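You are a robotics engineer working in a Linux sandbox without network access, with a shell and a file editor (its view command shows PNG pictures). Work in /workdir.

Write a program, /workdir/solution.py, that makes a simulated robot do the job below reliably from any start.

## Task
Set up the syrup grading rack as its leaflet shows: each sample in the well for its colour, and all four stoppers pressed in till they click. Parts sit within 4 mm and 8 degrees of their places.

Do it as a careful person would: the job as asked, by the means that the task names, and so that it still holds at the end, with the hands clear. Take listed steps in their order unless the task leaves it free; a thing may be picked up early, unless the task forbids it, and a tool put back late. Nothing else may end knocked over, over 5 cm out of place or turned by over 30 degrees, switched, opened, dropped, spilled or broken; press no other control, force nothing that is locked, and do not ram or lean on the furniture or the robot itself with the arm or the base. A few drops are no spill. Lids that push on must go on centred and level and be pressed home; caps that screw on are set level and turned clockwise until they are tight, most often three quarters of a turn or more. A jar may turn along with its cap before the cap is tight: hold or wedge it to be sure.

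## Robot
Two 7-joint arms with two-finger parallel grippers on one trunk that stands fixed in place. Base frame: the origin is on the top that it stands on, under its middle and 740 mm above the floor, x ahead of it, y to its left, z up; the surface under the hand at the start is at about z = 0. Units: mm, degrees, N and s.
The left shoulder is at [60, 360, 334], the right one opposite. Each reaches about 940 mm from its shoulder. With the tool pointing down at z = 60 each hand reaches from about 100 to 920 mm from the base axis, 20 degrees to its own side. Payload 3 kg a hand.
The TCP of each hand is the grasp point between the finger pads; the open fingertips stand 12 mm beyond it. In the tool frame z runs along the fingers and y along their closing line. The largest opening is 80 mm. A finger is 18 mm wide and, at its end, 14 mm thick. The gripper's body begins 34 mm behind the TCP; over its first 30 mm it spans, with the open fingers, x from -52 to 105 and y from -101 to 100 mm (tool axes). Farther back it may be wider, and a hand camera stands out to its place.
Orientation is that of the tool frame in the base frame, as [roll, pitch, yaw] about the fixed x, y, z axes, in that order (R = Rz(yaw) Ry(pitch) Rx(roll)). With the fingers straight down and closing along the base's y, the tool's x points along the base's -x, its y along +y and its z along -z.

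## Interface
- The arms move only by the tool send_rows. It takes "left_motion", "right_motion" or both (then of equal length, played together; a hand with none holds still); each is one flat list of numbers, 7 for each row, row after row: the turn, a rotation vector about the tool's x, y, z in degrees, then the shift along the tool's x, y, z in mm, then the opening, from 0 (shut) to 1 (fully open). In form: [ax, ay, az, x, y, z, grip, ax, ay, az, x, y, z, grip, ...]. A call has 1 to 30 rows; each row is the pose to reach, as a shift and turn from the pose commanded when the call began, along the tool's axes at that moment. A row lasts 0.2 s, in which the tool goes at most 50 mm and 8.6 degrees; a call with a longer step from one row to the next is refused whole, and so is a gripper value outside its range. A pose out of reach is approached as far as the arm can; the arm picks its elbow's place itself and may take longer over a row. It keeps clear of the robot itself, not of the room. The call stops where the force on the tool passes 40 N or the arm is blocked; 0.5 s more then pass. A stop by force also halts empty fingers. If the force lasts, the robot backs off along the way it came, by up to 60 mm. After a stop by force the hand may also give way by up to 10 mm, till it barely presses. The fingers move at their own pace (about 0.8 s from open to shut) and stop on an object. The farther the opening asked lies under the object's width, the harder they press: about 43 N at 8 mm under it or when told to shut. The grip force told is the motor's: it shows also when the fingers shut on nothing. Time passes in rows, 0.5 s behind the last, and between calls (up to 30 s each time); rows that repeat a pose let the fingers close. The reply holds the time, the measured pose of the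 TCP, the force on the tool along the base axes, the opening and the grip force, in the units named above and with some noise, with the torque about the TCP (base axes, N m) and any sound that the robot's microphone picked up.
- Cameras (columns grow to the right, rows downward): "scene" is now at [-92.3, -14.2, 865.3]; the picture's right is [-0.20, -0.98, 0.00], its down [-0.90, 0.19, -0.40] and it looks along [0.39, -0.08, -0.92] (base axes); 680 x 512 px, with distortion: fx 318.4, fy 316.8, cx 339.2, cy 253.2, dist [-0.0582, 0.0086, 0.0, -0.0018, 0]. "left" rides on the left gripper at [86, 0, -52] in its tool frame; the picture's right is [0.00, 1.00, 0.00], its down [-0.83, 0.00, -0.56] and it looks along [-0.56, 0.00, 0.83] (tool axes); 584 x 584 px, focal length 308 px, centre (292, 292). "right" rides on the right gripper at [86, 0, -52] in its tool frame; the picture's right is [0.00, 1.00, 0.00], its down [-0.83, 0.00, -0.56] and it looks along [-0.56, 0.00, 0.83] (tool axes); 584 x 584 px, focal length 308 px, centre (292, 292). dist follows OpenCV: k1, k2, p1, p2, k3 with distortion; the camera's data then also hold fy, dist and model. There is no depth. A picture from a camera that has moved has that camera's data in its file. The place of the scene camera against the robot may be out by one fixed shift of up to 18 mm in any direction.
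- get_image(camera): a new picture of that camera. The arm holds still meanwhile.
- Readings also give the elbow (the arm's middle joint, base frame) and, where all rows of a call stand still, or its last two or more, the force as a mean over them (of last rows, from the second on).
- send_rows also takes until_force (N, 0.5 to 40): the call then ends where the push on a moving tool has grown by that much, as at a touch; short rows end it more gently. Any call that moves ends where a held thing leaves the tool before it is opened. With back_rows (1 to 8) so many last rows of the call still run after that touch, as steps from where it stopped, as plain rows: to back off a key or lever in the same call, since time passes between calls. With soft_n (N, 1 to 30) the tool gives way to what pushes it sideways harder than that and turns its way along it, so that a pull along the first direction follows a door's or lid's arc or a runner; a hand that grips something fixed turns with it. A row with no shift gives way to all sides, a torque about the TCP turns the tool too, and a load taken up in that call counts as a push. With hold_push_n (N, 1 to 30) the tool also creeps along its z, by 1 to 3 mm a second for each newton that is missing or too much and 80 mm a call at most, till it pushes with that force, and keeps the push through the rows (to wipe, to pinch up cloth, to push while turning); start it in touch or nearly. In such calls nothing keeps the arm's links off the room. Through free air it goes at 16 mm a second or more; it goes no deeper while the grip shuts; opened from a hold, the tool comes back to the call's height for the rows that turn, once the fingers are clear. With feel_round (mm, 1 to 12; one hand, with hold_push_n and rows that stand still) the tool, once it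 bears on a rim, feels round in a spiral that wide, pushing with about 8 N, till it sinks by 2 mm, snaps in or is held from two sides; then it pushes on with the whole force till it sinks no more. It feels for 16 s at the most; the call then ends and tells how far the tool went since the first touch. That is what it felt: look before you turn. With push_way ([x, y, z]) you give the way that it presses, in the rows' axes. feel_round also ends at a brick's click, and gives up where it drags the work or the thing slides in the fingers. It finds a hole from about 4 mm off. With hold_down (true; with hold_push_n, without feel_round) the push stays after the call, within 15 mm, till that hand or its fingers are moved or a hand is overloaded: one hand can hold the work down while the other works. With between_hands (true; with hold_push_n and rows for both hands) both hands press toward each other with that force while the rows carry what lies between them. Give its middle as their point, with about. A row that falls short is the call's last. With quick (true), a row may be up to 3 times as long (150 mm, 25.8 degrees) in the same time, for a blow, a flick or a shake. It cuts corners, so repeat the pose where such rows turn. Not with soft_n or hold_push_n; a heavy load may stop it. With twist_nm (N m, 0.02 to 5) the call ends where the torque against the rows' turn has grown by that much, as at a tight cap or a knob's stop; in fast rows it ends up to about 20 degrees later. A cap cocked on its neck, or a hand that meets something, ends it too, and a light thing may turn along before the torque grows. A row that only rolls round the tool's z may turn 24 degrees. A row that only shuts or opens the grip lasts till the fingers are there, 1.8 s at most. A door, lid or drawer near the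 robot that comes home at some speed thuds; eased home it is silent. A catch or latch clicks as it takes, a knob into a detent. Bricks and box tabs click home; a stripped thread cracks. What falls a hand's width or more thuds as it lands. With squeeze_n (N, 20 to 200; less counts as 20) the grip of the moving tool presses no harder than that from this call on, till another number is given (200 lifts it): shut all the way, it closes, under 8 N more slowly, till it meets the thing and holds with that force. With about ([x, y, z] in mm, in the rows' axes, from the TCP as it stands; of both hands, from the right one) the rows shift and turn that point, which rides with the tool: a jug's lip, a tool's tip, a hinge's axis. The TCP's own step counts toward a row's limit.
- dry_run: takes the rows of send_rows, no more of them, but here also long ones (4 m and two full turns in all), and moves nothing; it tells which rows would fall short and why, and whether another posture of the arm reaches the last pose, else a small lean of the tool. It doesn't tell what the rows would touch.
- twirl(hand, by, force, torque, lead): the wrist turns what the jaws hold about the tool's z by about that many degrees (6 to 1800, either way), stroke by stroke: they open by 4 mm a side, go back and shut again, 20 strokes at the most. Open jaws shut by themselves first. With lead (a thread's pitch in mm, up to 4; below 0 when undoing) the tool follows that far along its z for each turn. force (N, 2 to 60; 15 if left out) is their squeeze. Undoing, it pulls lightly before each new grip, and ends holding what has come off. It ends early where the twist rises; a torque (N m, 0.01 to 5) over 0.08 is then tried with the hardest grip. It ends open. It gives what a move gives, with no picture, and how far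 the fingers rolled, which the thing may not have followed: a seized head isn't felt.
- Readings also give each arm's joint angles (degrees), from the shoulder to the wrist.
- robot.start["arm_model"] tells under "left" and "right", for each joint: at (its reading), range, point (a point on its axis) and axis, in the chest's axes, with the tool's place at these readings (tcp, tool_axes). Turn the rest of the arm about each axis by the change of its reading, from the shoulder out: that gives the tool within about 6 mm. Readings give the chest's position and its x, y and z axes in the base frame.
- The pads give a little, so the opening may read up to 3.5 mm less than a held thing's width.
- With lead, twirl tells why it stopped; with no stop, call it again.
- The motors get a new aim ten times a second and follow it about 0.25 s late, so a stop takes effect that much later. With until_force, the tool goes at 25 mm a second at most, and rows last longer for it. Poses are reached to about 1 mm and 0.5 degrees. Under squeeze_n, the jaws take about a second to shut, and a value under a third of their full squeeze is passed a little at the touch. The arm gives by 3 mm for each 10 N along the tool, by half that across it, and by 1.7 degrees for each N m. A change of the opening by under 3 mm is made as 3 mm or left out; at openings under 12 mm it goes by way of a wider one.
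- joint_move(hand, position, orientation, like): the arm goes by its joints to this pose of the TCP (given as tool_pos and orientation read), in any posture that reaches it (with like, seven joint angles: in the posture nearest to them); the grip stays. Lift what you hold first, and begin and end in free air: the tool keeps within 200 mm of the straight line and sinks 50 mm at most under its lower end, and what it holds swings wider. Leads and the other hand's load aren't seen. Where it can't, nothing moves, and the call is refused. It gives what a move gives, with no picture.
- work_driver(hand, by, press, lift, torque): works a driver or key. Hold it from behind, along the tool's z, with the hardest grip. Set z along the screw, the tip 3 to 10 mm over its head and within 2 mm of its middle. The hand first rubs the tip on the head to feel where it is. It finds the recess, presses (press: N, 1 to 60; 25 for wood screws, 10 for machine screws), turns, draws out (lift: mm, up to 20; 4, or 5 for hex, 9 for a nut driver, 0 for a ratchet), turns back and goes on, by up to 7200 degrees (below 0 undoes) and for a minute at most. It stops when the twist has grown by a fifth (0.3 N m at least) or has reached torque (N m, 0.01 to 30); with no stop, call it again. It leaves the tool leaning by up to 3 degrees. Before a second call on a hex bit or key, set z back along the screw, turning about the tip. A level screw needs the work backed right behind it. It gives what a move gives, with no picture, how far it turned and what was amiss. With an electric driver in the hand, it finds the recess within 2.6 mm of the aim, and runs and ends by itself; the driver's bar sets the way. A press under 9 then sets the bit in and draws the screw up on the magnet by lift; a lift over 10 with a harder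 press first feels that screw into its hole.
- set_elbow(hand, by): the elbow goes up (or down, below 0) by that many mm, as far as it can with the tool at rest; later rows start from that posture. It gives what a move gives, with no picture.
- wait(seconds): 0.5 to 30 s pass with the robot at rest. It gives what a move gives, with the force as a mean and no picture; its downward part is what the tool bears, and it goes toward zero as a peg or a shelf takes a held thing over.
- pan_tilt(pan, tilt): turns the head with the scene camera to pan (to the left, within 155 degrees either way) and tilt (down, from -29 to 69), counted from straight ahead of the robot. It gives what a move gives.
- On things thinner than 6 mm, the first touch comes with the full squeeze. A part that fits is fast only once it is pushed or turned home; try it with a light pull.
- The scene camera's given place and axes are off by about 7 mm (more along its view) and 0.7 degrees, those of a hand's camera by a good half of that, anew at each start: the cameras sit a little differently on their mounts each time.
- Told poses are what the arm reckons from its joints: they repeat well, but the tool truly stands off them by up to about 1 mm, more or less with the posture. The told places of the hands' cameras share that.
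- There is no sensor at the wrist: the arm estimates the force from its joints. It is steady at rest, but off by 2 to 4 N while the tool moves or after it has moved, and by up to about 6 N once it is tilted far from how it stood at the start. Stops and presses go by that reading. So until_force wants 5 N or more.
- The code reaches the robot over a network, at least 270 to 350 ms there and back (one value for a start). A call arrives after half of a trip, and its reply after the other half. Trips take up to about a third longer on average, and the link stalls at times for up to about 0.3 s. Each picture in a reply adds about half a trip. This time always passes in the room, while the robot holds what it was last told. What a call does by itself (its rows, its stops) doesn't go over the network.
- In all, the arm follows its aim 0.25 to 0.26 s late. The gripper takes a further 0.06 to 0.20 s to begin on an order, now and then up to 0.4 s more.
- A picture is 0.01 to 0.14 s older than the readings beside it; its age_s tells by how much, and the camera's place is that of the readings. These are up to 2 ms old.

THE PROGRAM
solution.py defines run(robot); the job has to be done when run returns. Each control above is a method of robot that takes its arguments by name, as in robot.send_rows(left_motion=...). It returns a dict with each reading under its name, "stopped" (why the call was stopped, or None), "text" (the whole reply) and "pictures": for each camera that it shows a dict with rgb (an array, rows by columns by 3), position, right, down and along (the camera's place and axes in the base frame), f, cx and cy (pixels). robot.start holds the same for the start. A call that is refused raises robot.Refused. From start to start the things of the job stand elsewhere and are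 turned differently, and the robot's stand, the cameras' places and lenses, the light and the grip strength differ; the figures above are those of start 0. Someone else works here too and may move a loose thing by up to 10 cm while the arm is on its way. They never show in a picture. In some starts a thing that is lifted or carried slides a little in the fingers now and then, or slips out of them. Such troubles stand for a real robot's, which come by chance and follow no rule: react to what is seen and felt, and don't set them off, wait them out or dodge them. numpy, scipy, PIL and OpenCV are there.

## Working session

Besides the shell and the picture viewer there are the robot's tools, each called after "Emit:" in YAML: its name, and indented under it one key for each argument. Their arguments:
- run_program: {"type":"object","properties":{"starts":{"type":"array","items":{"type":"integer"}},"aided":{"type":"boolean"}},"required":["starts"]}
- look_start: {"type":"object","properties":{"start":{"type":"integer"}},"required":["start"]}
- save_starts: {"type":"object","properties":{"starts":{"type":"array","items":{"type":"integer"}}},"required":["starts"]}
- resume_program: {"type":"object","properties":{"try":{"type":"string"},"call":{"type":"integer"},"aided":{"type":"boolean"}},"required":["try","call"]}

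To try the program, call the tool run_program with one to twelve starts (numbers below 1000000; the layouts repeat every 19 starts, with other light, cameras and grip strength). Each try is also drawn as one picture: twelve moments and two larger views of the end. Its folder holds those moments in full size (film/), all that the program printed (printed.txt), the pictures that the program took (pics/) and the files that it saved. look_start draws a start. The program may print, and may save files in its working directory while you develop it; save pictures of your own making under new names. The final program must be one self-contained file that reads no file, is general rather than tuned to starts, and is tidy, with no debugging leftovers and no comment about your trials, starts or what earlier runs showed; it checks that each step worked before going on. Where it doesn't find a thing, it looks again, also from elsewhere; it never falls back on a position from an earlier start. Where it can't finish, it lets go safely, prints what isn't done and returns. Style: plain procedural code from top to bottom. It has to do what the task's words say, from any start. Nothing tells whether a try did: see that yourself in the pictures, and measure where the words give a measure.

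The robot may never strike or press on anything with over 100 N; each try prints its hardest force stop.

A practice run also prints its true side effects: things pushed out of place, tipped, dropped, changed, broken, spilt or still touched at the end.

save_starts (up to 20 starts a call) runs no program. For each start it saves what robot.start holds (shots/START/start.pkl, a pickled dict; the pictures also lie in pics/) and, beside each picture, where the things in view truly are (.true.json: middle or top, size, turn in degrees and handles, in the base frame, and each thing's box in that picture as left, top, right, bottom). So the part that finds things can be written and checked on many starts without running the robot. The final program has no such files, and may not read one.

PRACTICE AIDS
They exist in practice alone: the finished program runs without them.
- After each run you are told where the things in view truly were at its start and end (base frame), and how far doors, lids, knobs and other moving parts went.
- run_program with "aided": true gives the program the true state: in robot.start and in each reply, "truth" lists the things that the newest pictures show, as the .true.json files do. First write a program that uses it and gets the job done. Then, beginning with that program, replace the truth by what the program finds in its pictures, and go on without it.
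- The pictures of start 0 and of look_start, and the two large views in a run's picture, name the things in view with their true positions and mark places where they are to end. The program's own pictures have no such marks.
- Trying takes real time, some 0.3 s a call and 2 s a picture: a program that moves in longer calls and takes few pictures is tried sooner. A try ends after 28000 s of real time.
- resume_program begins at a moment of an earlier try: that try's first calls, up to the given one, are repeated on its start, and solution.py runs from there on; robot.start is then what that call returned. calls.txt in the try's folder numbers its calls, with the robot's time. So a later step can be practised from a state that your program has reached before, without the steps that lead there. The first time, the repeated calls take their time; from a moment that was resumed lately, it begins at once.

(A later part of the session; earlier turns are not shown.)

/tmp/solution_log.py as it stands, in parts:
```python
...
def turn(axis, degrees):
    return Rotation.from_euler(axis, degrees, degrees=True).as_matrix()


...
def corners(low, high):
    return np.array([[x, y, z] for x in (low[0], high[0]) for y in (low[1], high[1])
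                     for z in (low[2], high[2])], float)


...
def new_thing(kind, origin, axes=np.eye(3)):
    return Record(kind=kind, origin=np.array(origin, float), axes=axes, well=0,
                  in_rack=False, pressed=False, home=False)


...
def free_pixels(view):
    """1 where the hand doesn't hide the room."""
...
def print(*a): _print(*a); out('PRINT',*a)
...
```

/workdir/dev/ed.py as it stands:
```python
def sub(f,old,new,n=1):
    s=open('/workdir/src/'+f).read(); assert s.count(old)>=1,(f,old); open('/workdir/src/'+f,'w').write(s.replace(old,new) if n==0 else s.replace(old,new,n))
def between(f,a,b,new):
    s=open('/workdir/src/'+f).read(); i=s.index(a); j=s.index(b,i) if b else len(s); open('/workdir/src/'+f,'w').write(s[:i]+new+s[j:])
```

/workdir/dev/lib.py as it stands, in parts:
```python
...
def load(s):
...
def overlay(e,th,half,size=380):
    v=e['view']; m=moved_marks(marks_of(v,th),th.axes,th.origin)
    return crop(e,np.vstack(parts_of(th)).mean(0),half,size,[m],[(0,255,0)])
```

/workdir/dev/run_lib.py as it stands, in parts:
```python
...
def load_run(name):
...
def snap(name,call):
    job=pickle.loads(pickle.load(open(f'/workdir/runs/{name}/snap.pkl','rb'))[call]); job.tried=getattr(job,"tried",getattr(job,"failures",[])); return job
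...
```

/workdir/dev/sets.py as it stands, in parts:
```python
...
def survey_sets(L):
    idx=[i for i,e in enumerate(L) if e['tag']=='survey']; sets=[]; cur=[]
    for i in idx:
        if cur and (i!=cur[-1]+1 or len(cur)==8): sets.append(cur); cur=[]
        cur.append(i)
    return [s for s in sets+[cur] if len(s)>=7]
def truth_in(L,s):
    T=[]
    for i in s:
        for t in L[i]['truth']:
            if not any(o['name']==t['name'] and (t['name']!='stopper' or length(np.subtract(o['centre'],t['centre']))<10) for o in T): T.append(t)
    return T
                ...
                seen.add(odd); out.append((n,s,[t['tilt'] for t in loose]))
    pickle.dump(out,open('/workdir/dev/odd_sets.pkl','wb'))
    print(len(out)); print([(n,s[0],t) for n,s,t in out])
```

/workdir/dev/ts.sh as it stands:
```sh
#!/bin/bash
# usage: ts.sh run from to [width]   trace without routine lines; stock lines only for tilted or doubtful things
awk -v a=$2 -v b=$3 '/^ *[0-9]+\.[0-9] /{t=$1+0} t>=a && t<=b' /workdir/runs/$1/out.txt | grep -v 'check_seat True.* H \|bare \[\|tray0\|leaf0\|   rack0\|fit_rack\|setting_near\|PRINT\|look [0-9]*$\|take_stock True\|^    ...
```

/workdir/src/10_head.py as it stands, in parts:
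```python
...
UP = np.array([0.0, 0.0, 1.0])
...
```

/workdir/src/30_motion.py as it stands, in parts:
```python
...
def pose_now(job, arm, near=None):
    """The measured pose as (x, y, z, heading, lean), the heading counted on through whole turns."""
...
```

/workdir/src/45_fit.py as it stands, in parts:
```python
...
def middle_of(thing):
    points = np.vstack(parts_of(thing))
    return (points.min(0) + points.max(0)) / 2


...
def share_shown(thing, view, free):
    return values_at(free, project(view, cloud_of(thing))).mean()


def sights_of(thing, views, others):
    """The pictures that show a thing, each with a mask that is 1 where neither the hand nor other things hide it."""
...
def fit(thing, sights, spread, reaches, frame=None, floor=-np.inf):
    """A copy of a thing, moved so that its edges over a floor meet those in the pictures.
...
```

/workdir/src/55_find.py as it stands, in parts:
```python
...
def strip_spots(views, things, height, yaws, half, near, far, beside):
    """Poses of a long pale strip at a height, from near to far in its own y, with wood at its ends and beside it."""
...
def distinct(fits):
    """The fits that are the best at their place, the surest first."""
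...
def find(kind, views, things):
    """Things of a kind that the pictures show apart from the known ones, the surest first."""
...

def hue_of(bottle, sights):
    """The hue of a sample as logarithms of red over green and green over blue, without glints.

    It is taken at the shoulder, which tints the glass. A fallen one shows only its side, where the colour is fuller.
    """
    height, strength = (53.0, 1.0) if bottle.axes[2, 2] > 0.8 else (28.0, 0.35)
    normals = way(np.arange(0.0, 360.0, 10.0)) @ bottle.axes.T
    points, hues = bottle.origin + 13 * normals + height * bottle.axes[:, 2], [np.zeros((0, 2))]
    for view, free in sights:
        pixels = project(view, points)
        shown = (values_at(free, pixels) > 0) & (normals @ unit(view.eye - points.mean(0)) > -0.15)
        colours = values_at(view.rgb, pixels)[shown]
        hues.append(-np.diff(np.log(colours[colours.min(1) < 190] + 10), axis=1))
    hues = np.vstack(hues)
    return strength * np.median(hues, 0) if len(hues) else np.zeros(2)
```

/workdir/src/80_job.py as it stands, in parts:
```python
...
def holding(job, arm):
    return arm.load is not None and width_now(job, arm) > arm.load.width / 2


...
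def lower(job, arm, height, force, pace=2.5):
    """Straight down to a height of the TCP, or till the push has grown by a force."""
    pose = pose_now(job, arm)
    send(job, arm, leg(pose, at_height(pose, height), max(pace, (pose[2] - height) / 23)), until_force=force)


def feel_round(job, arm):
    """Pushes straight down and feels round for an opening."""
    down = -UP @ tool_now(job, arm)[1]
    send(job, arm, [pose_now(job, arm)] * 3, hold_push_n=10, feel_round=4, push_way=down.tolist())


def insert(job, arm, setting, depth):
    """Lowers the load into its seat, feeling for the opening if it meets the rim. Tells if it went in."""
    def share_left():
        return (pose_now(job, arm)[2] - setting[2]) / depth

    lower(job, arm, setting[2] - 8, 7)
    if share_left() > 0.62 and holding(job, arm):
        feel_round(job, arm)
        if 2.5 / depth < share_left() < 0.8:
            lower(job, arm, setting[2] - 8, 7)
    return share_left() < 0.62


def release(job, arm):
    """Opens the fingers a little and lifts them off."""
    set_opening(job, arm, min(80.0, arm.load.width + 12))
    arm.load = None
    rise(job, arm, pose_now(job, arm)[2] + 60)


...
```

Emit:
run_program:
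  starts: [133,134,135,136,137,138,139,140,141,149]

```text
start 133: the program ran to its end; ended at 915 s after 442 calls; force stops 0; side effects: none; picture: runs/030_start133/film.png
truly, at the start (base frame, mm): grading rack middle [356.0, -76.0, 20.0], turned -85.0 degrees; golden syrup sample middle [389.0, 161.0, 43.0], turned -129.0 degrees; amber syrup sample middle [117.0, 190.0, 37.0], turned -129.0 degrees; dark syrup sample middle [342.0, 262.0, 43.0], turned -13.0 degrees; very dark syrup sample middle [283.0, 163.0, 43.0], turned -95.0 degrees; hydrometer middle [349.0, -365.0, 72.0], turned -93.0 degrees; backing plate middle [414.0, -369.0, 51.0], turned -93.0 degrees; stopper middle [231.0, -210.0, 12.0], turned -139.0 degrees; stopper middle [199.0, -292.0, 12.0], turned 153.0 degrees; stopper middle [296.0, -416.0, 18.0], turned 41.0 degrees; syrup grading leaflet middle [590.0, -174.0, 133.0], turned -89.0 degrees; stopper tray middle [346.0, -365.0, 15.0], turned -93.0 degrees; sample tray middle [331.0, 187.0, 6.0], turned -86.0 degrees
truly, at the end (base frame, mm): grading rack middle [356.0, -76.0, 20.0], turned -85.0 degrees; golden syrup sample middle [334.0, 28.0, 53.0], turned -85.0 degrees; amber syrup sample middle [339.0, -26.0, 53.0], turned -175.0 degrees; dark syrup sample middle [345.0, -83.0, 53.0], turned 6.0 degrees; very dark syrup sample middle [350.0, -137.0, 53.0], turned -84.0 degrees; hydrometer middle [354.0, -189.0, 82.0], turned -96.0 degrees; backing plate middle [383.0, -51.0, 61.0], turned -85.0 degrees; stopper middle [334.0, 28.0, 91.0], turned -145.0 degrees; stopper middle [339.0, -26.0, 91.0], turned 163.0 degrees; stopper middle [350.0, -137.0, 91.0], turned 71.0 degrees; stopper middle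 [345.0, -83.0, 91.0], turned 54.0 degrees; sample tray middle [330.0, 187.0, 6.0], turned -85.0 degrees; green t-shirt middle [409.0, 412.0, 32.0], its own corners (two of the hem, then the upper outer ends) [[405.0, 491.0, 1.0], [413.0, 419.0, 1.0], [311.0, 363.0, 1.0], [486.0, 467.0, 1.0]], the middle of its top edge [387.0, 328.0, 5.0], 21% lying open; syrup grading leaflet middle [590.0, -174.0, 133.0], turned -89.0 degrees
the stopper of the golden sample: the stopper isn't at [ 297. -416.   22.]
the rack is set up

start 134: the program ran to its end; ended at 781 s after 407 calls; force stops 0; side effects: none; picture: runs/030_start134/film.png
truly, at the start (base frame, mm): grading rack middle [317.0, 126.0, 20.0], turned 136.0 degrees; golden syrup sample middle [360.0, 356.0, 43.0], turned -88.0 degrees; amber syrup sample middle [306.0, 477.0, 43.0], turned 2.0 degrees; dark syrup sample middle [313.0, 425.0, 43.0], turned 73.0 degrees; very dark syrup sample middle [287.0, 354.0, 43.0], turned -92.0 degrees; hydrometer middle [338.0, -135.0, 72.0], turned -87.0 degrees; backing plate middle [403.0, -132.0, 51.0], turned -87.0 degrees; stopper middle [339.0, -32.0, 18.0], turned 118.0 degrees; stopper middle [291.0, -156.0, 18.0], turned -154.0 degrees; stopper middle [132.0, -199.0, 12.0], turned -11.0 degrees; stopper middle [170.0, -130.0, 12.0], turned 126.0 degrees; syrup grading leaflet middle [583.0, 123.0, 133.0], turned -91.0 degrees; green t-shirt middle [409.0, 612.0, 32.0], its own corners (two of the hem, then the upper outer ends) [[405.0, 691.0, 1.0], [413.0, 619.0, 1.0], [311.0, 563.0, 1.0], [486.0, 667.0, 1.0]], the middle of its top edge [387.0, 528.0, 5.0], 21% lying open; sample tray middle [332.0, 400.0, 6.0], turned -89.0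 degrees; stopper tray middle [335.0, -135.0, 15.0], turned -87.0 degrees
truly, at the end (base frame, mm): grading rack middle [317.0, 126.0, 20.0], turned 136.0 degrees; golden syrup sample middle [402.0, 62.0, 53.0], turned -133.0 degrees; amber syrup sample middle [362.0, 99.0, 53.0], turned -43.0 degrees; dark syrup sample middle [323.0, 137.0, 53.0], turned -44.0 degrees; very dark syrup sample middle [283.0, 176.0, 53.0], turned -44.0 degrees; hydrometer middle [245.0, 212.0, 82.0], turned -85.0 degrees; backing plate middle [316.0, 92.0, 61.0], turned -44.0 degrees; stopper middle [362.0, 99.0, 91.0], turned 119.0 degrees; stopper middle [402.0, 62.0, 91.0], turned -137.0 degrees; stopper middle [323.0, 137.0, 91.0], turned -16.0 degrees; stopper middle [283.0, 176.0, 91.0], turned -158.0 degrees; syrup grading leaflet middle [583.0, 123.0, 133.0], turned -91.0 degrees; stopper tray middle [334.0, -136.0, 15.0], turned -87.0 degrees; sample tray middle [332.0, 400.0, 6.0], turned -89.0 degrees
the stopper of the dark sample: the stopper isn't at [ 171. -131.   17.]
the rack is set up

start 135: the program ran to its end; ended at 624 s after 331 calls; force stops 0; side effects: none; picture: runs/030_start135/film.png
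truly, at the start (base frame, mm): grading rack middle [325.0, 144.0, 20.0], turned -133.0 degrees; golden syrup sample middle [400.0, 342.0, 43.0], turned 147.0 degrees; amber syrup sample middle [283.0, 415.0, 43.0], turned -179.0 degrees; dark syrup sample middle [402.0, 407.0, 43.0], turned -53.0 degrees; very dark syrup sample middle [333.0, 338.0, 43.0], turned 11.0 degrees; hydrometer middle [333.0, -150.0, 72.0], turned -90.0 degrees; backing plate middle [398.0, -150.0, 51.0], turned -90.0 degrees; stopper middle [301.0, -18.0, 12.0], turned -132.0 degrees; stopper middle [267.0, -204.0, 18.0], turned -33.0 degrees; stopper middle [128.0, -221.0, 12.0], turned -77.0 degrees; stopper middle [167.0, -114.0, 12.0], turned 9.0 degrees; syrup grading leaflet middle [581.0, 125.0, 133.0], turned -93.0 degrees; stopper tray middle [330.0, -150.0, 15.0], turned -90.0 degrees; sample tray middle [330.0, 395.0, 6.0], turned -90.0 degrees; green t-shirt middle [409.0, 612.0, 32.0], its own corners (two of the hem, then the upper outer ends) [[405.0, 691.0, 1.0], [413.0, 619.0, 1.0], [311.0, 563.0, 1.0], [486.0, 667.0, 1.0]], the middle of its top edge [387.0, 528.0, 5.0], 21% lying open
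truly, at the end (base frame, mm): grading rack middle [325.0, 144.0, 20.0], turned -133.0 degrees; golden syrup sample middle [389.0, 229.0, 53.0], turned 137.0 degrees; amber syrup sample middle [351.0, 189.0, 53.0], turned 137.0 degrees; dark syrup sample middle [313.0, 148.0, 53.0], turned -133.0 degrees; very dark syrup sample middle [276.0, 109.0, 53.0], turned -43.0 degrees; hydrometer middle [240.0, 70.0, 82.0], turned -89.0 degrees; backing plate middle [363.0, 140.0, 61.0], turned -133.0 degrees; stopper middle [389.0, 229.0, 91.0], turned -141.0 degrees; stopper middle [351.0, 189.0, 91.0], turned -32.0 degrees; stopper middle [276.0, 109.0, 91.0], turned -90.0 degrees; stopper middle [313.0, 148.0, 91.0], turned 10.0 degrees; syrup grading leaflet middle [581.0, 125.0, 133.0], turned -93.0 degrees; stopper tray middle [330.0, -150.0, 15.0], turned -90.0 degrees; sample tray middle [330.0, 395.0, 6.0], turned -90.0 degrees
the rack is set up

start 136: the program ran to its end; ended at 602 s after 326 calls; force stops 0; side effects: none; picture: runs/030_start136/film.png
truly, at the start (base frame, mm): grading rack middle [327.0, 74.0, 20.0], turned -125.0 degrees; golden syrup sample middle [412.0, 266.0, 43.0], turned 57.0 degrees; amber syrup sample middle [285.0, 410.0, 43.0], turned 80.0 degrees; dark syrup sample middle [337.0, 359.0, 43.0], turned -89.0 degrees; very dark syrup sample middle [344.0, 418.0, 43.0], turned 112.0 degrees; hydrometer middle [345.0, -215.0, 72.0], turned -89.0 degrees; backing plate middle [408.0, -214.0, 51.0], turned -89.0 degrees; stopper middle [321.0, -129.0, 18.0], turned -167.0 degrees; stopper middle [209.0, -247.0, 12.0], turned 84.0 degrees; stopper middle [257.0, -225.0, 18.0], turned -106.0 degrees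; stopper middle [197.0, -187.0, 12.0], turned -96.0 degrees; green t-shirt middle [409.0, 562.0, 32.0], its own corners (two of the hem, then the upper outer ends) [[405.0, 641.0, 1.0], [413.0, 569.0, 1.0], [311.0, 513.0, 1.0], [486.0, 617.0, 1.0]], the middle of its top edge [387.0, 478.0, 5.0], 21% lying open; sample tray middle [348.0, 345.0, 6.0], turned -94.0 degrees; syrup grading leaflet middle [589.0, 96.0, 133.0], turned -92.0 degrees
truly, at the end (base frame, mm): grading rack middle [327.0, 74.0, 20.0], turned -125.0 degrees; golden syrup sample middle [377.0, 168.0, 53.0], turned 55.0 degrees; amber syrup sample middle [346.0, 121.0, 53.0], turned 55.0 degrees; dark syrup sample middle [315.0, 77.0, 53.0], turned -125.0 degrees; very dark syrup sample middle [281.0, 31.0, 53.0], turned 55.0 degrees; hydrometer middle [253.0, -11.0, 82.0], turned -91.0 degrees; backing plate middle [363.0, 76.0, 61.0], turned -125.0 degrees; stopper middle [377.0, 168.0, 91.0], turned -166.0 degrees; stopper middle [281.0, 31.0, 91.0], turned 77.0 degrees; stopper middle [346.0, 121.0, 91.0], turned -116.0 degrees; stopper middle [315.0, 77.0, 91.0], turned -85.0 degrees; stopper tray middle [338.0, -215.0, 15.0], turned -89.0 degrees; syrup grading leaflet middle [589.0, 96.0, 133.0], turned -92.0 degrees
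the rack is set up

start 137: the program ran to its end; ended at 602 s after 326 calls; force stops 0; side effects: none; picture: runs/030_start137/film.png
truly, at the start (base frame, mm): grading rack middle [376.0, 86.0, 20.0], turned -87.0 degrees; golden syrup sample middle [357.0, 286.0, 43.0], turned -14.0 degrees; amber syrup sample middle [259.0, 378.0, 43.0], turned -163.0 degrees; dark syrup sample middle [340.0, 423.0, 43.0], turned -8.0 degrees; very dark syrup sample middle [285.0, 300.0, 43.0], turned -93.0 degrees; hydrometer middle [333.0, -200.0, 72.0], turned -90.0 degrees; backing plate middle [398.0, -200.0, 51.0], turned -90.0 degrees; stopper middle [277.0, -27.0, 12.0], turned -54.0 degrees; stopper middle [153.0, -238.0, 12.0], turned -61.0 degrees; stopper middle [205.0, -227.0, 12.0], turned -172.0 degrees; stopper middle [200.0, -275.0, 12.0], turned 25.0 degrees; syrup grading leaflet middle [580.0, 111.0, 133.0], turned -88.0 degrees; stopper tray middle [330.0, -200.0, 15.0], turned -90.0 degrees; sample tray middle [330.0, 345.0, 6.0], turned -90.0 degrees; green t-shirt middle [409.0, 562.0, 32.0], its own corners (two of the hem, then the upper outer ends) [[405.0, 641.0, 1.0], [413.0, 569.0, 1.0], [311.0, 513.0, 1.0], [486.0, 617.0, 1.0]], the middle of its top edge [387.0, 478.0, 5.0], 21% lying open
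truly, at the end (base frame, mm): grading rack middle [376.0, 86.0, 20.0], turned -87.0 degrees; golden syrup sample middle [358.0, 191.0, 53.0], turned 4.0 degrees; amber syrup sample middle [361.0, 134.0, 53.0], turned 94.0 degrees; dark syrup sample middle [365.0, 79.0, 53.0], turned 3.0 degrees; very dark syrup sample middle [368.0, 24.0, 53.0], turned -86.0 degrees; hydrometer middle [370.0, -27.0, 82.0], turned -93.0 degrees; backing plate middle [403.0, 111.0, 61.0], turned -87.0 degrees; stopper middle [358.0, 191.0, 91.0], turned -55.0 degrees; stopper middle [368.0, 24.0, 91.0], turned -58.0 degrees; stopper middle [361.0, 134.0, 91.0], turned -165.0 degrees; stopper middle [365.0, 79.0, 91.0], turned 21.0 degrees; stopper tray middle [330.0, -200.0, 15.0], turned -90.0 degrees; syrup grading leaflet middle [580.0, 111.0, 133.0], turned -88.0 degrees
the rack is set up

start 138: the program ran to its end; ended at 1124 s after 567 calls; force stops 0; side effects: none; picture: runs/030_start138/film.png
truly, at the start (base frame, mm): grading rack middle [314.0, -5.0, 20.0], turned 179.0 degrees; golden syrup sample middle [401.0, 254.0, 43.0], turned 131.0 degrees; amber syrup sample middle [260.0, 354.0, 43.0], turned 68.0 degrees; dark syrup sample middle [389.0, 316.0, 43.0], turned -153.0 degrees; very dark syrup sample middle [303.0, 266.0, 43.0], turned -121.0 degrees; hydrometer middle [331.0, -253.0, 72.0], turned -87.0 degrees; backing plate middle [394.0, -249.0, 51.0], turned -87.0 degrees; stopper middle [317.0, -168.0, 18.0], turned -20.0 degrees; stopper middle [202.0, -237.0, 10.0], turned 151.0 degrees; stopper middle [172.0, -286.0, 12.0], turned 112.0 degrees; stopper middle [241.0, -271.0, 18.0], turned -38.0 degrees; syrup grading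 leaflet middle [583.0, -4.0, 133.0], turned -91.0 degrees; stopper tray middle [328.0, -253.0, 15.0], turned -87.0 degrees; sample tray middle [330.0, 295.0, 6.0], turned -90.0 degrees
truly, at the end (base frame, mm): grading rack middle [314.0, -5.0, 20.0], turned 179.0 degrees; golden syrup sample middle [419.0, 5.0, 53.0], turned 89.0 degrees; amber syrup sample middle [364.0, 6.0, 53.0], turned 89.0 degrees; dark syrup sample middle [309.0, 6.0, 53.0], turned -91.0 degrees; very dark syrup sample middle [255.0, 7.0, 53.0], turned -91.0 degrees; hydrometer middle [202.0, 8.0, 82.0], turned -87.0 degrees; backing plate middle [335.0, -32.0, 61.0], turned -1.0 degrees; stopper middle [419.0, 5.0, 91.0], turned -20.0 degrees; stopper middle [255.0, 7.0, 91.0], turned 1.0 degrees; stopper middle [309.0, 6.0, 91.0], turned 107.0 degrees; stopper middle [364.0, 6.0, 91.0], turned -27.0 degrees; syrup grading leaflet middle [583.0, -4.0, 133.0], turned -91.0 degrees; sample tray middle [330.0, 295.0, 6.0], turned -90.0 degrees
the stopper of the very dark sample: the left arm didn't get to [ 257.    9.  137. -151.  -28.] (stopped in row 7 (left hand): the held thing left the tool; the commanded pose is now the measured one)
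the backing plate: the plate doesn't go in
looking for another place: the plate doesn't get down at [ 394. -249.]
the rack is set up

start 139: the program ran to its end; ended at 1128 s after 648 calls; force stops 0; side effects: none; picture: runs/030_start139/film.png
truly, at the start (base frame, mm): grading rack middle [313.0, 153.0, 20.0], turned -158.0 degrees; golden syrup sample middle [375.0, 350.0, 43.0], turned -86.0 degrees; amber syrup sample middle [299.0, 418.0, 43.0], turned 45.0 degrees; dark syrup sample middle [356.0, 427.0, 43.0], turned 162.0 degrees; very dark syrup sample middle [326.0, 360.0, 43.0], turned 9.0 degrees; hydrometer middle [333.0, -150.0, 72.0], turned -90.0 degrees; backing plate middle [398.0, -150.0, 51.0], turned -90.0 degrees; stopper middle [312.0, -88.0, 18.0], turned 110.0 degrees; stopper middle [148.0, -220.0, 12.0], turned 56.0 degrees; stopper middle [293.0, -137.0, 18.0], turned 46.0 degrees; stopper middle [207.0, -170.0, 12.0], turned -67.0 degrees; syrup grading leaflet middle [594.0, 166.0, 133.0], turned -90.0 degrees; sample tray middle [330.0, 395.0, 6.0], turned -90.0 degrees; green t-shirt middle [409.0, 612.0, 32.0], its own corners (two of the hem, then the upper outer ends) [[405.0, 691.0, 1.0], [413.0, 619.0, 1.0], [311.0, 563.0, 1.0], [486.0, 667.0, 1.0]], the middle of its top edge [387.0, 528.0, 5.0], 21% lying open; stopper tray middle [330.0, -150.0, 15.0], turned -90.0 degrees
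truly, at the end (base frame, mm): grading rack middle [313.0, 153.0, 20.0], turned -158.0 degrees; golden syrup sample middle [405.0, 204.0, 53.0], turned -68.0 degrees; amber syrup sample middle [354.0, 182.0, 53.0], turned 22.0 degrees; dark syrup sample middle [304.0, 163.0, 53.0], turned 112.0 degrees; very dark syrup sample middle [252.0, 142.0, 53.0], turned -68.0 degrees; hydrometer middle [205.0, 124.0, 82.0], turned -87.0 degrees; backing plate middle [344.0, -76.0, 25.0], turned -98.0 degrees; stopper middle [405.0, 204.0, 91.0], turned 111.0 degrees; stopper middle [252.0, 142.0, 91.0], turned -4.0 degrees; stopper middle [354.0, 182.0, 91.0], turned -179.0 degrees; stopper middle [304.0, 163.0, 91.0], turned -75.0 degrees; stopper tray middle [330.0, -150.0, 15.0], turned -90.0 degrees; syrup grading leaflet middle [594.0, 166.0, 133.0], turned -90.0 degrees
the backing plate: the right arm didn't get to [358. 100. 140.  22.   0.] (stopped in row 6 (right hand): the held thing left the tool; the commanded pose is now the measured one)
the backing plate: no plate for it is in sight
the backing plate: no plate for it is in sight
the backing plate: no plate for it is in sight
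the backing plate: no plate for it is in sight
the backing plate: no plate for it is in sight
not done: the backing plate

start 140: the program ran to its end; ended at 706 s after 329 calls; force stops 1, the hardest at 50 N; side effects: none; picture: runs/030_start140/film.png
truly, at the start (base frame, mm): grading rack middle [309.0, -125.0, 20.0], turned -15.0 degrees; golden syrup sample middle [289.0, 42.0, 43.0], turned 128.0 degrees; amber syrup sample middle [186.0, 111.0, 37.0], turned 3.0 degrees; dark syrup sample middle [396.0, 152.0, 43.0], turned 93.0 degrees; very dark syrup sample middle [372.0, 95.0, 43.0], turned -112.0 degrees; hydrometer middle [335.0, -469.0, 72.0], turned -89.0 degrees; backing plate middle [398.0, -468.0, 51.0], turned -89.0 degrees; stopper middle [333.0, -412.0, 18.0], turned -75.0 degrees; stopper middle [299.0, -467.0, 18.0], turned 29.0 degrees; stopper middle [244.0, -513.0, 18.0], turned -24.0 degrees; syrup grading leaflet middle [592.0, -212.0, 133.0], turned -88.0 degrees; stopper tray middle [332.0, -469.0, 15.0], turned -89.0 degrees; sample tray middle [355.0, 86.0, 6.0], turned -89.0 degrees
truly, at the end (base frame, mm): grading rack middle [309.0, -125.0, 20.0], turned -15.0 degrees; golden syrup sample middle [205.0, -109.0, 53.0], turned 165.0 degrees; amber syrup sample middle [258.0, -124.0, 53.0], turned -15.0 degrees; dark syrup sample middle [310.0, -138.0, 53.0], turned 165.0 degrees; very dark syrup sample middle [363.0, -152.0, 53.0], turned -105.0 degrees; hydrometer middle [414.0, -166.0, 82.0], turned -73.0 degrees; backing plate middle [295.0, -93.0, 61.0], turned 165.0 degrees; stopper middle [205.0, -109.0, 91.0], turned -84.0 degrees; stopper middle [258.0, -124.0, 91.0], turned -166.0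 degrees; stopper middle [363.0, -152.0, 91.0], turned 140.0 degrees; stopper middle [310.0, -138.0, 91.0], turned 47.0 degrees; sample tray middle [355.0, 86.0, 6.0], turned -89.0 degrees; green t-shirt middle [409.0, 312.0, 32.0], its own corners (two of the hem, then the upper outer ends) [[405.0, 391.0, 1.0], [413.0, 319.0, 1.0], [311.0, 263.0, 1.0], [486.0, 367.0, 1.0]], the middle of its top edge [387.0, 228.0, 5.0], 21% lying open
the rack is set up

start 141: the program ran to its end; ended at 956 s after 507 calls; force stops 0; side effects: none; picture: runs/030_start141/film.png
truly, at the start (base frame, mm): grading rack middle [364.0, 27.0, 20.0], turned -77.0 degrees; golden syrup sample middle [370.0, 360.0, 43.0], turned 168.0 degrees; amber syrup sample middle [303.0, 287.0, 43.0], turned -30.0 degrees; dark syrup sample middle [374.0, 313.0, 43.0], turned -170.0 degrees; very dark syrup sample middle [304.0, 234.0, 43.0], turned 125.0 degrees; hydrometer middle [333.0, -250.0, 72.0], turned -90.0 degrees; backing plate middle [396.0, -250.0, 51.0], turned -90.0 degrees; stopper middle [245.0, -82.0, 12.0], turned 54.0 degrees; stopper middle [285.0, -248.0, 18.0], turned 68.0 degrees; stopper middle [164.0, -253.0, 12.0], turned 10.0 degrees; stopper middle [244.0, -317.0, 18.0], turned 174.0 degrees; syrup grading leaflet middle [568.0, 42.0, 133.0], turned -93.0 degrees; sample tray middle [335.0, 299.0, 6.0], turned -89.0 degrees; stopper tray middle [330.0, -250.0, 15.0], turned -90.0 degrees; green t-shirt middle [409.0, 512.0, 32.0], its own corners (two of the hem, then the upper outer ends) [[405.0, 591.0, 1.0], [413.0, 519.0, 1.0], [311.0, 463.0, 1.0], [486.0, 567.0, 1.0]], the middle of its top edge [387.0, 428.0, 5.0], 21% lying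 open
truly, at the end (base frame, mm): grading rack middle [364.0, 27.0, 20.0], turned -77.0 degrees; golden syrup sample middle [329.0, 126.0, 53.0], turned -167.0 degrees; amber syrup sample middle [341.0, 74.0, 53.0], turned 13.0 degrees; dark syrup sample middle [354.0, 19.0, 53.0], turned -167.0 degrees; very dark syrup sample middle [367.0, -35.0, 53.0], turned 103.0 degrees; hydrometer middle [377.0, -85.0, 82.0], turned -91.0 degrees; backing plate middle [383.0, 54.0, 61.0], turned -77.0 degrees; stopper middle [329.0, 126.0, 91.0], turned 41.0 degrees; stopper middle [341.0, 74.0, 91.0], turned 81.0 degrees; stopper middle [367.0, -35.0, 91.0], turned 47.0 degrees; stopper middle [354.0, 19.0, 91.0], turned -176.0 degrees; syrup grading leaflet middle [568.0, 42.0, 133.0], turned -93.0 degrees; sample tray middle [335.0, 299.0, 6.0], turned -89.0 degrees
the stopper of the very dark sample: the stopper isn't at [ 164. -253.   17.]
the stopper of the very dark sample: the stopper isn't home
the backing plate: the plate isn't home
the rack is set up

start 149: the program ran to its end; ended at 799 s after 386 calls; force stops 0; side effects: none; picture: runs/030_start149/film.png
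truly, at the start (base frame, mm): grading rack middle [319.0, -139.0, 20.0], turned -143.0 degrees; golden syrup sample middle [352.0, 23.0, 43.0], turned 142.0 degrees; amber syrup sample middle [147.0, 142.0, 37.0], turned 105.0 degrees; dark syrup sample middle [406.0, 97.0, 43.0], turned -170.0 degrees; very dark syrup sample middle [260.0, 74.0, 43.0], turned 128.0 degrees; hydrometer middle [339.0, -441.0, 72.0], turned -88.0 degrees; backing plate middle [404.0, -439.0, 51.0], turned -88.0 degrees; stopper middle [471.0, -341.0, 15.0], turned 119.0 degrees; stopper middle [275.0, -417.0, 18.0], turned -178.0 degrees; syrup grading leaflet middle [575.0, -200.0, 133.0], turned -89.0 degrees; stopper tray middle [336.0, -441.0, 15.0], turned -88.0 degrees; sample tray middle [330.0, 95.0, 6.0], turned -90.0 degrees
truly, at the end (base frame, mm): grading rack middle [319.0, -139.0, 20.0], turned -143.0 degrees; golden syrup sample middle [396.0, -67.0, 53.0], turned 127.0 degrees; amber syrup sample middle [353.0, -99.0, 53.0], turned 127.0 degrees; dark syrup sample middle [308.0, -131.0, 53.0], turned -143.0 degrees; very dark syrup sample middle [264.0, -166.0, 53.0], turned 128.0 degrees; hydrometer middle [222.0, -198.0, 82.0], turned -125.0 degrees; backing plate middle [354.0, -147.0, 61.0], turned -143.0 degrees; stopper middle [308.0, -131.0, 91.0], turned -154.0 degrees; stopper middle [396.0, -67.0, 91.0], turned -176.0 degrees; stopper middle [264.0, -166.0, 91.0], turned 136.0 degrees; stopper middle [353.0, -99.0, 91.0], turned 18.0 degrees; sample tray middle [330.0, 95.0, 6.0], turned -90.0 degrees; green t-shirt middle [409.0, 312.0, 32.0], its own corners (two of the hem, then the upper outer ends) [[405.0, 391.0, 1.0], [413.0, 319.0, 1.0],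 [311.0, 263.0, 1.0], [486.0, 367.0, 1.0]], the middle of its top edge [387.0, 228.0, 5.0], 21% lying open
the rack is set up
```

```bash
cd /workdir; grep -n -B6 -A4 -i "passed\|40 N\|blocked" runs/030_start140/out.txt | cut -c1-260 | head -40; echo ==138; dev/ts.sh 030_start138 690 1130 230 | grep -v "plan_for\|prepare" | head -50
```

```text
180- 641.4 prepare right fine in_rack c22 g[ 397.2 -469.1   81.8   91.1    0. ] o22.0 s[295.3 -91.5  91.9 -14.8  -0. ]
181- 651.0 take [ 397.  -469.   137.2   91.4    0.1] F[0.0, -0.8, -2.2] M[-0.1, -0.06, -0.05] w4.0 
182- 660.9     look 61
183- 660.9   look_at_load plat0 [305.5 -54.   63.9] t2 s0.81
184- 660.9   fit_rack rack0 [ 308.8 -124.1   -0. ] t0 s0.74
185- 660.9   setting_near [294.4 -90.7  91.9 -14.8  -0. ]
186: 668.7   lower [294.2 -90.7  91.6 -14.9   0.1] F[-0.3, -1.3, 0.3] M[-0.27, -0.28, -0.22] w4.0 stops so far: 1, the hardest at 50 N stopped in row 22 (right hand): the force on the tool passed its limit at 50 N (the readings are from after the stop); the co
187- 675.0   look 62
188- 675.0   check_seat True plat0 [294.7 -92.3  16. ] t0 s0.81 H
189- 679.4   look 63
190- 682.5   look 64
==138
 723.3 relocate stop3 [170.8 48.8 13.7] t59 s0.61
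 734.8 take [171.3 47.9 73.4 -29.9 4.6] F[0.6, -0.9, -1.1] w25.2 
 753.1 lower [418 -460.2 18 60.1 -22.2] F[0.8, 0.4, -1.4] w25.2 : F
 787.3 check_seat True samp0 [418.9 4.8 16 ] t0 s0.70 H
 787.3 check_seat True samp2 [308.8 6.3 16 ] t0 s0.63 H
 787.3 check_seat True samp3 [253.5 7.3 16 ] t0 s0.62 H
 787.3 check_seat True samp1 [363.8 5.5 16 ] t0 s0.56 H
 787.3 check_seat True stop2 [308.9 6.4 95.5] t1 s0.79 H
 787.3 check_seat True stop0 [418.9 4.9 95.5] t1 s0.78 H
 787.3 check_seat True stop1 [363.8 5.7 95.5] t0 s0.76 H
 787.3 STEP ('stopper', 3) call 395
 819.6 relocate stop3 [426.4 -446.6 13.2] t59 s0.78
 840.0 relocate stop3 [426.4 -446.9 13.4] t59 s0.78
 851.0 take [425 -444.2 75 110.8 17.7] F[-0.5, -1.0, -1.0] w21.8 
 856.2 look_at_load stop3 [253.7 7.7 127.5] t0 s0.78
 860.7 lower [255.9 2.2 111.4 148.9 -41.6] F[0.1, -0.4, -2.4] w21.8 : F
 872.6 feel_round [259 5 100.4 149 -42.4] F[0.7, -1.5, -1.2] w21.5 the right tool went since the first touch: [2.8, 2.9, -11.1] heard: snap : it sank and bears again, or is held from two sides; the commanded pose is now the measur
 875.2 check_seat True stop3 [253.6 6.6 95.5] t0 s0.78 H
 875.2 STEP ('hydrometer', 0) call 436
 901.2 relocate hydr0 [331.1 -252.9 6.3] t0 s0.59
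 911.1 take [332 -252.9 171 -179.9 0 ] F[1.3, 1.1, 1.0] w7.2 
 914.6 look_at_load hydr0 [201.8 8.9 64.7] t0 s0.59
 922.0 lower [202.6 7 126.6 -181 0.3] F[-0.1, 1.4, 5.7] w7.2 : F
 926.1 check_seat True hydr0 [201.8 7.9 16 ] t0 s0.59 H
 926.1 STEP ('plate', 0) call 464
 942.1 relocate plat0 [396.8 -249.1 5.9] t2 s0.87
 952.0 take [393.8 -248.9 136.6 -86.9 -0.1] F[-0.1, -1.5, 0.2] w3.5 
 956.3 look_at_load plat0 [334.2 -73.9 64.6] t3 s0.87
 960.6 lower [336.2 -34.8 133.2 -0.5 -0.2] F[0.8, -0.2, 2.0] w3.5 : F
 967.1 feel_round [335.8 -32.4 120.7 -1 6.4] F[-0.3, 0.4, 1.7] w3.5 the left tool went since the first touch: [-0.5, 2.0, -12.5] : it sank and bears again, or is held from two sides; the commanded pose is now the measured one
 969.8 look_at_load plat0 [335.2 -72.6 64.1] t2 s0.87
 973.9 lower [336.2 -33.7 133.4 -0.8 -0.5] F[1.7, 0.4, 0.9] w3.5 : F
 980.5 feel_round [337.2 -32.4 109.1 -1.2 0.9] F[0.3, 0.9, 3.1] w3.5 the left tool went since the first touch: [0.7, 2.4, -24.3] : it sank and bears again, or is held from two sides; the commanded pose is now the measured one
 982.1 lower [337.3 -32.2 109 -1.1 0.9] F[-0.2, 1.3, 4.7] w3.5 : F
 984.8 look_at_load plat0 [335.5 -73 63.1] t2 s0.87
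 989.1 lower [336.2 -33.2 132.2 -0.9 0 ] F[1.7, -0.7, 0.1] w3.5 : F
 996.5 feel_round [337.6 -33.2 108.7 -0.4 0 ] F[1.8, 0.5, 0.5] w3.5 the left tool went since the first touch: [1.8, 0.4, -0.2] : it sank and bears again, or is held from two sides; the commanded pose is now the measured one
 998.0 lower [337.6 -32.8 108.7 -0.5 0.1] F[1.4, 0.1, 0.4] w3.5 : F
 999.0 SETBACK in put_in_rack the plate doesn't go in
1007.6 lower [393.9 -249.2 99 -86.4 0.2] F[1.5, -0.2, 1.3] w3.5 : F
1007.6 SETBACK in put_down the plate doesn't get down at [394 -249.]
1009.1 lower [394.1 -249.8 98.5 -86.4 0.2] F[1.4, -0.4, 2.0] w3.5 : F
1046.2 check_seat True samp0 [419 4.8 16 ] t0 s0.70 H
1046.2 check_seat True samp2 [309 6.4 16 ] t0 s0.63 H
1046.2 check_seat True samp3 [254.5 7.3 16 ] t0 s0.62 H
1046.2 check_seat True samp1 [363.9 5.6 16 ] t0 s0.56 H
1046.2 check_seat True stop2 [309 6.5 95.5] t1 s0.79 H
1046.2 check_seat True stop0 [419 4.9 95.5] t1 s0.78 H
1046.2 check_seat True stop1 [364 5.7 95.5] t1 s0.76 H
1046.2 check_seat True hydr0 [202.3 8.9 16 ] t0 s0.59 H
```

View /workdir/runs/030_start139/film.png

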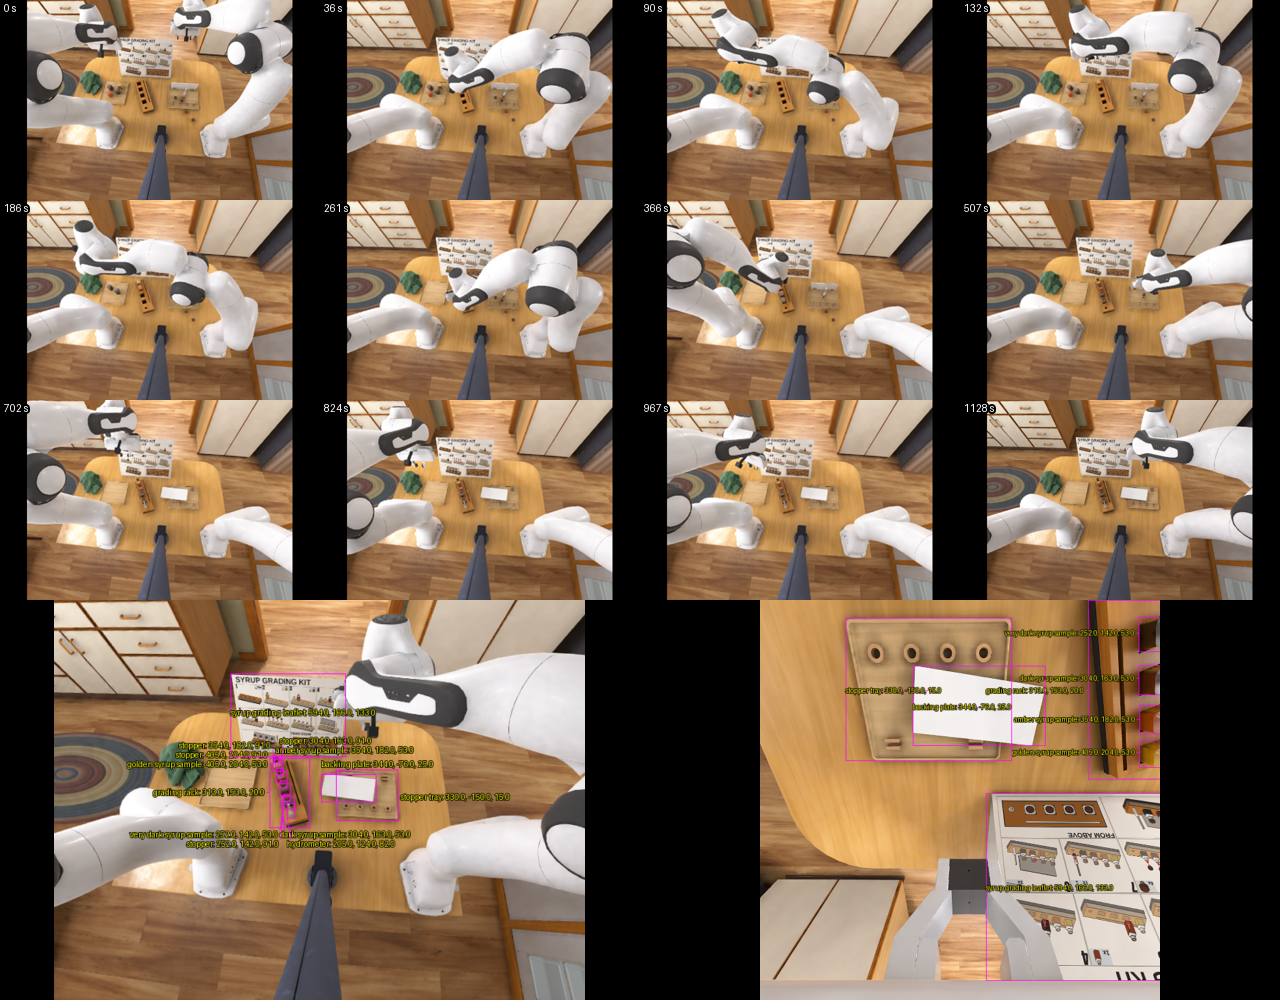

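```bash
cd /workdir; cat > /tmp/e.py <<'E'
import sys; sys.path.insert(0,'/workdir/dev')
from ed import *
between('80_job.py','def insert(','def release(','''def insert(job, arm, setting, depth):
    """Lowers the load into its seat, feeling for the opening if it meets the rim. Tells if it went in.

    The camera sees the plate edge on and misses a slide in the fingers, so the plate may stop higher than planned.
    """
    def share_left():
        return (pose_now(job, arm)[2] - setting[2]) / depth

    lower(job, arm, setting[2] - 8, 7)
    at_touch = share_left()
    if at_touch > 0.62 and holding(job, arm):
        feel_round(job, arm)
        if 2.5 / depth < share_left() < max(0.8, at_touch - 0.2):
            lower(job, arm, setting[2] - 8, 7)
    return share_left() < (max(0.85, at_touch - 0.75) if arm.load.thing.kind == "plate" else 0.62)


''')
sub('55_find.py','''def hue_of(''','''def find_toppled_plate(views, things):
    """The plate where it lies or leans on something, the surest fit first."""
    pale, fits = [thing for thing in things if thing.kind != "rack"], []
    for spot, axes in strip_spots(views, pale, 22.0, np.arange(0.0, 180.0, 5.0), 100, -25, 25, [-60, 60]):
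        for lean in (90, 60, -60, 30, -30):
            guess = new_thing("plate", spot + 10 * UP - 45 * (axes @ turn("x", lean))[:, 2] * [1, 1, 0],
                              axes @ turn("x", lean))
            rough = fit(guess, sights_of(guess, views, pale), [20] * 6, (24, 16, 10, 6))
            fits.append(fit(rough, sights_of(rough, views, things), [5] * 6, (4, 2.5, 1.5)))
    return distinct(fits)


def hue_of(''')
E
python3 /tmp/e.py; cat > dev/t_flat.py <<'E'
from sets import *
from PIL import Image
ims=[]
for n in sys.argv[1:]:
    job,L=load_run(n); s=survey_sets(L)[-1]; views=[L[i]['view'] for i in s]
    S=pickle.load(open(f'/workdir/runs/{n}/snap.pkl','rb')); j=pickle.loads(S[max(S)]); things=[t for t in j.things if t.kind!='plate']
    t0=time.time(); F=find_toppled_plate(views,things)
    print(n,f'{time.time()-t0:.0f}s',[t for t in truth_in(L,s) if 'plate' in t['name']])
    for f in F[:3]: print('  ',round(f.score,2),middle_of(f),(corners((-100,0,0),(100,0,90))[[0,1,4,5]]@f.axes.T+f.origin).round().tolist())
    best=sorted(s,key=lambda i:-share_shown(F[0],L[i]['view'],free_pixels(L[i]['view'])))[:3]
    ims.append(np.hstack([overlay(L[i],F[0],150,340) for i in best]))
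    print('   upright finder',[round(f.score,2) for f in find('plate',views,things)])
Image.fromarray(np.vstack(ims)).save('/tmp/v.png')
E
cd dev; OMP_NUM_THREADS=1 python3 t_flat.py 028_start121 030_start139
```

```text
028_start121 1s [{'name': 'backing plate', 'centre': [310.0, 3.0, 14.0], 'size': [200.0, 4.0, 90.0], 'yaw': -180.0, 'tilt': 90, 'foot_top_z': [12.0, 16.0]}]
   0.83 [309.5   3.6  14.3] [[410.0, -41.0, 14.0], [409.0, 49.0, 15.0], [210.0, -42.0, 14.0], [209.0, 48.0, 14.0]]
   0.51 [308.8 -11.9  49.2] [[409.0, -39.0, 14.0], [408.0, 17.0, 84.0], [209.0, -41.0, 14.0], [208.0, 15.0, 84.0]]
   0.46 [308.6  18.   47.2] [[208.0, 47.0, 13.0], [209.0, -13.0, 81.0], [408.0, 49.0, 13.0], [409.0, -11.0, 81.0]]
   upright finder [np.float64(0.26), np.float64(0.07)]
030_start139 1s []
   0.82 [343.5 -75.8  24.6] [[375.0, -179.0, 44.0], [287.0, -169.0, 33.0], [400.0, 18.0, 17.0], [312.0, 27.0, 6.0]]
   upright finder [np.float64(0.17), np.float64(0.12), np.float64(0.09), np.float64(0.05)]/workdir/dev/t_flat.py:6: DeprecationWarning: Pickle, copy, and deepcopy support will be removed from itertools in Python 3.14.
  S=pickle.load(open(f'/workdir/runs/{n}/snap.pkl','rb')); j=pickle.loads(S[max(S)]); things=[t for t in j.things if t.kind!='plate']
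```

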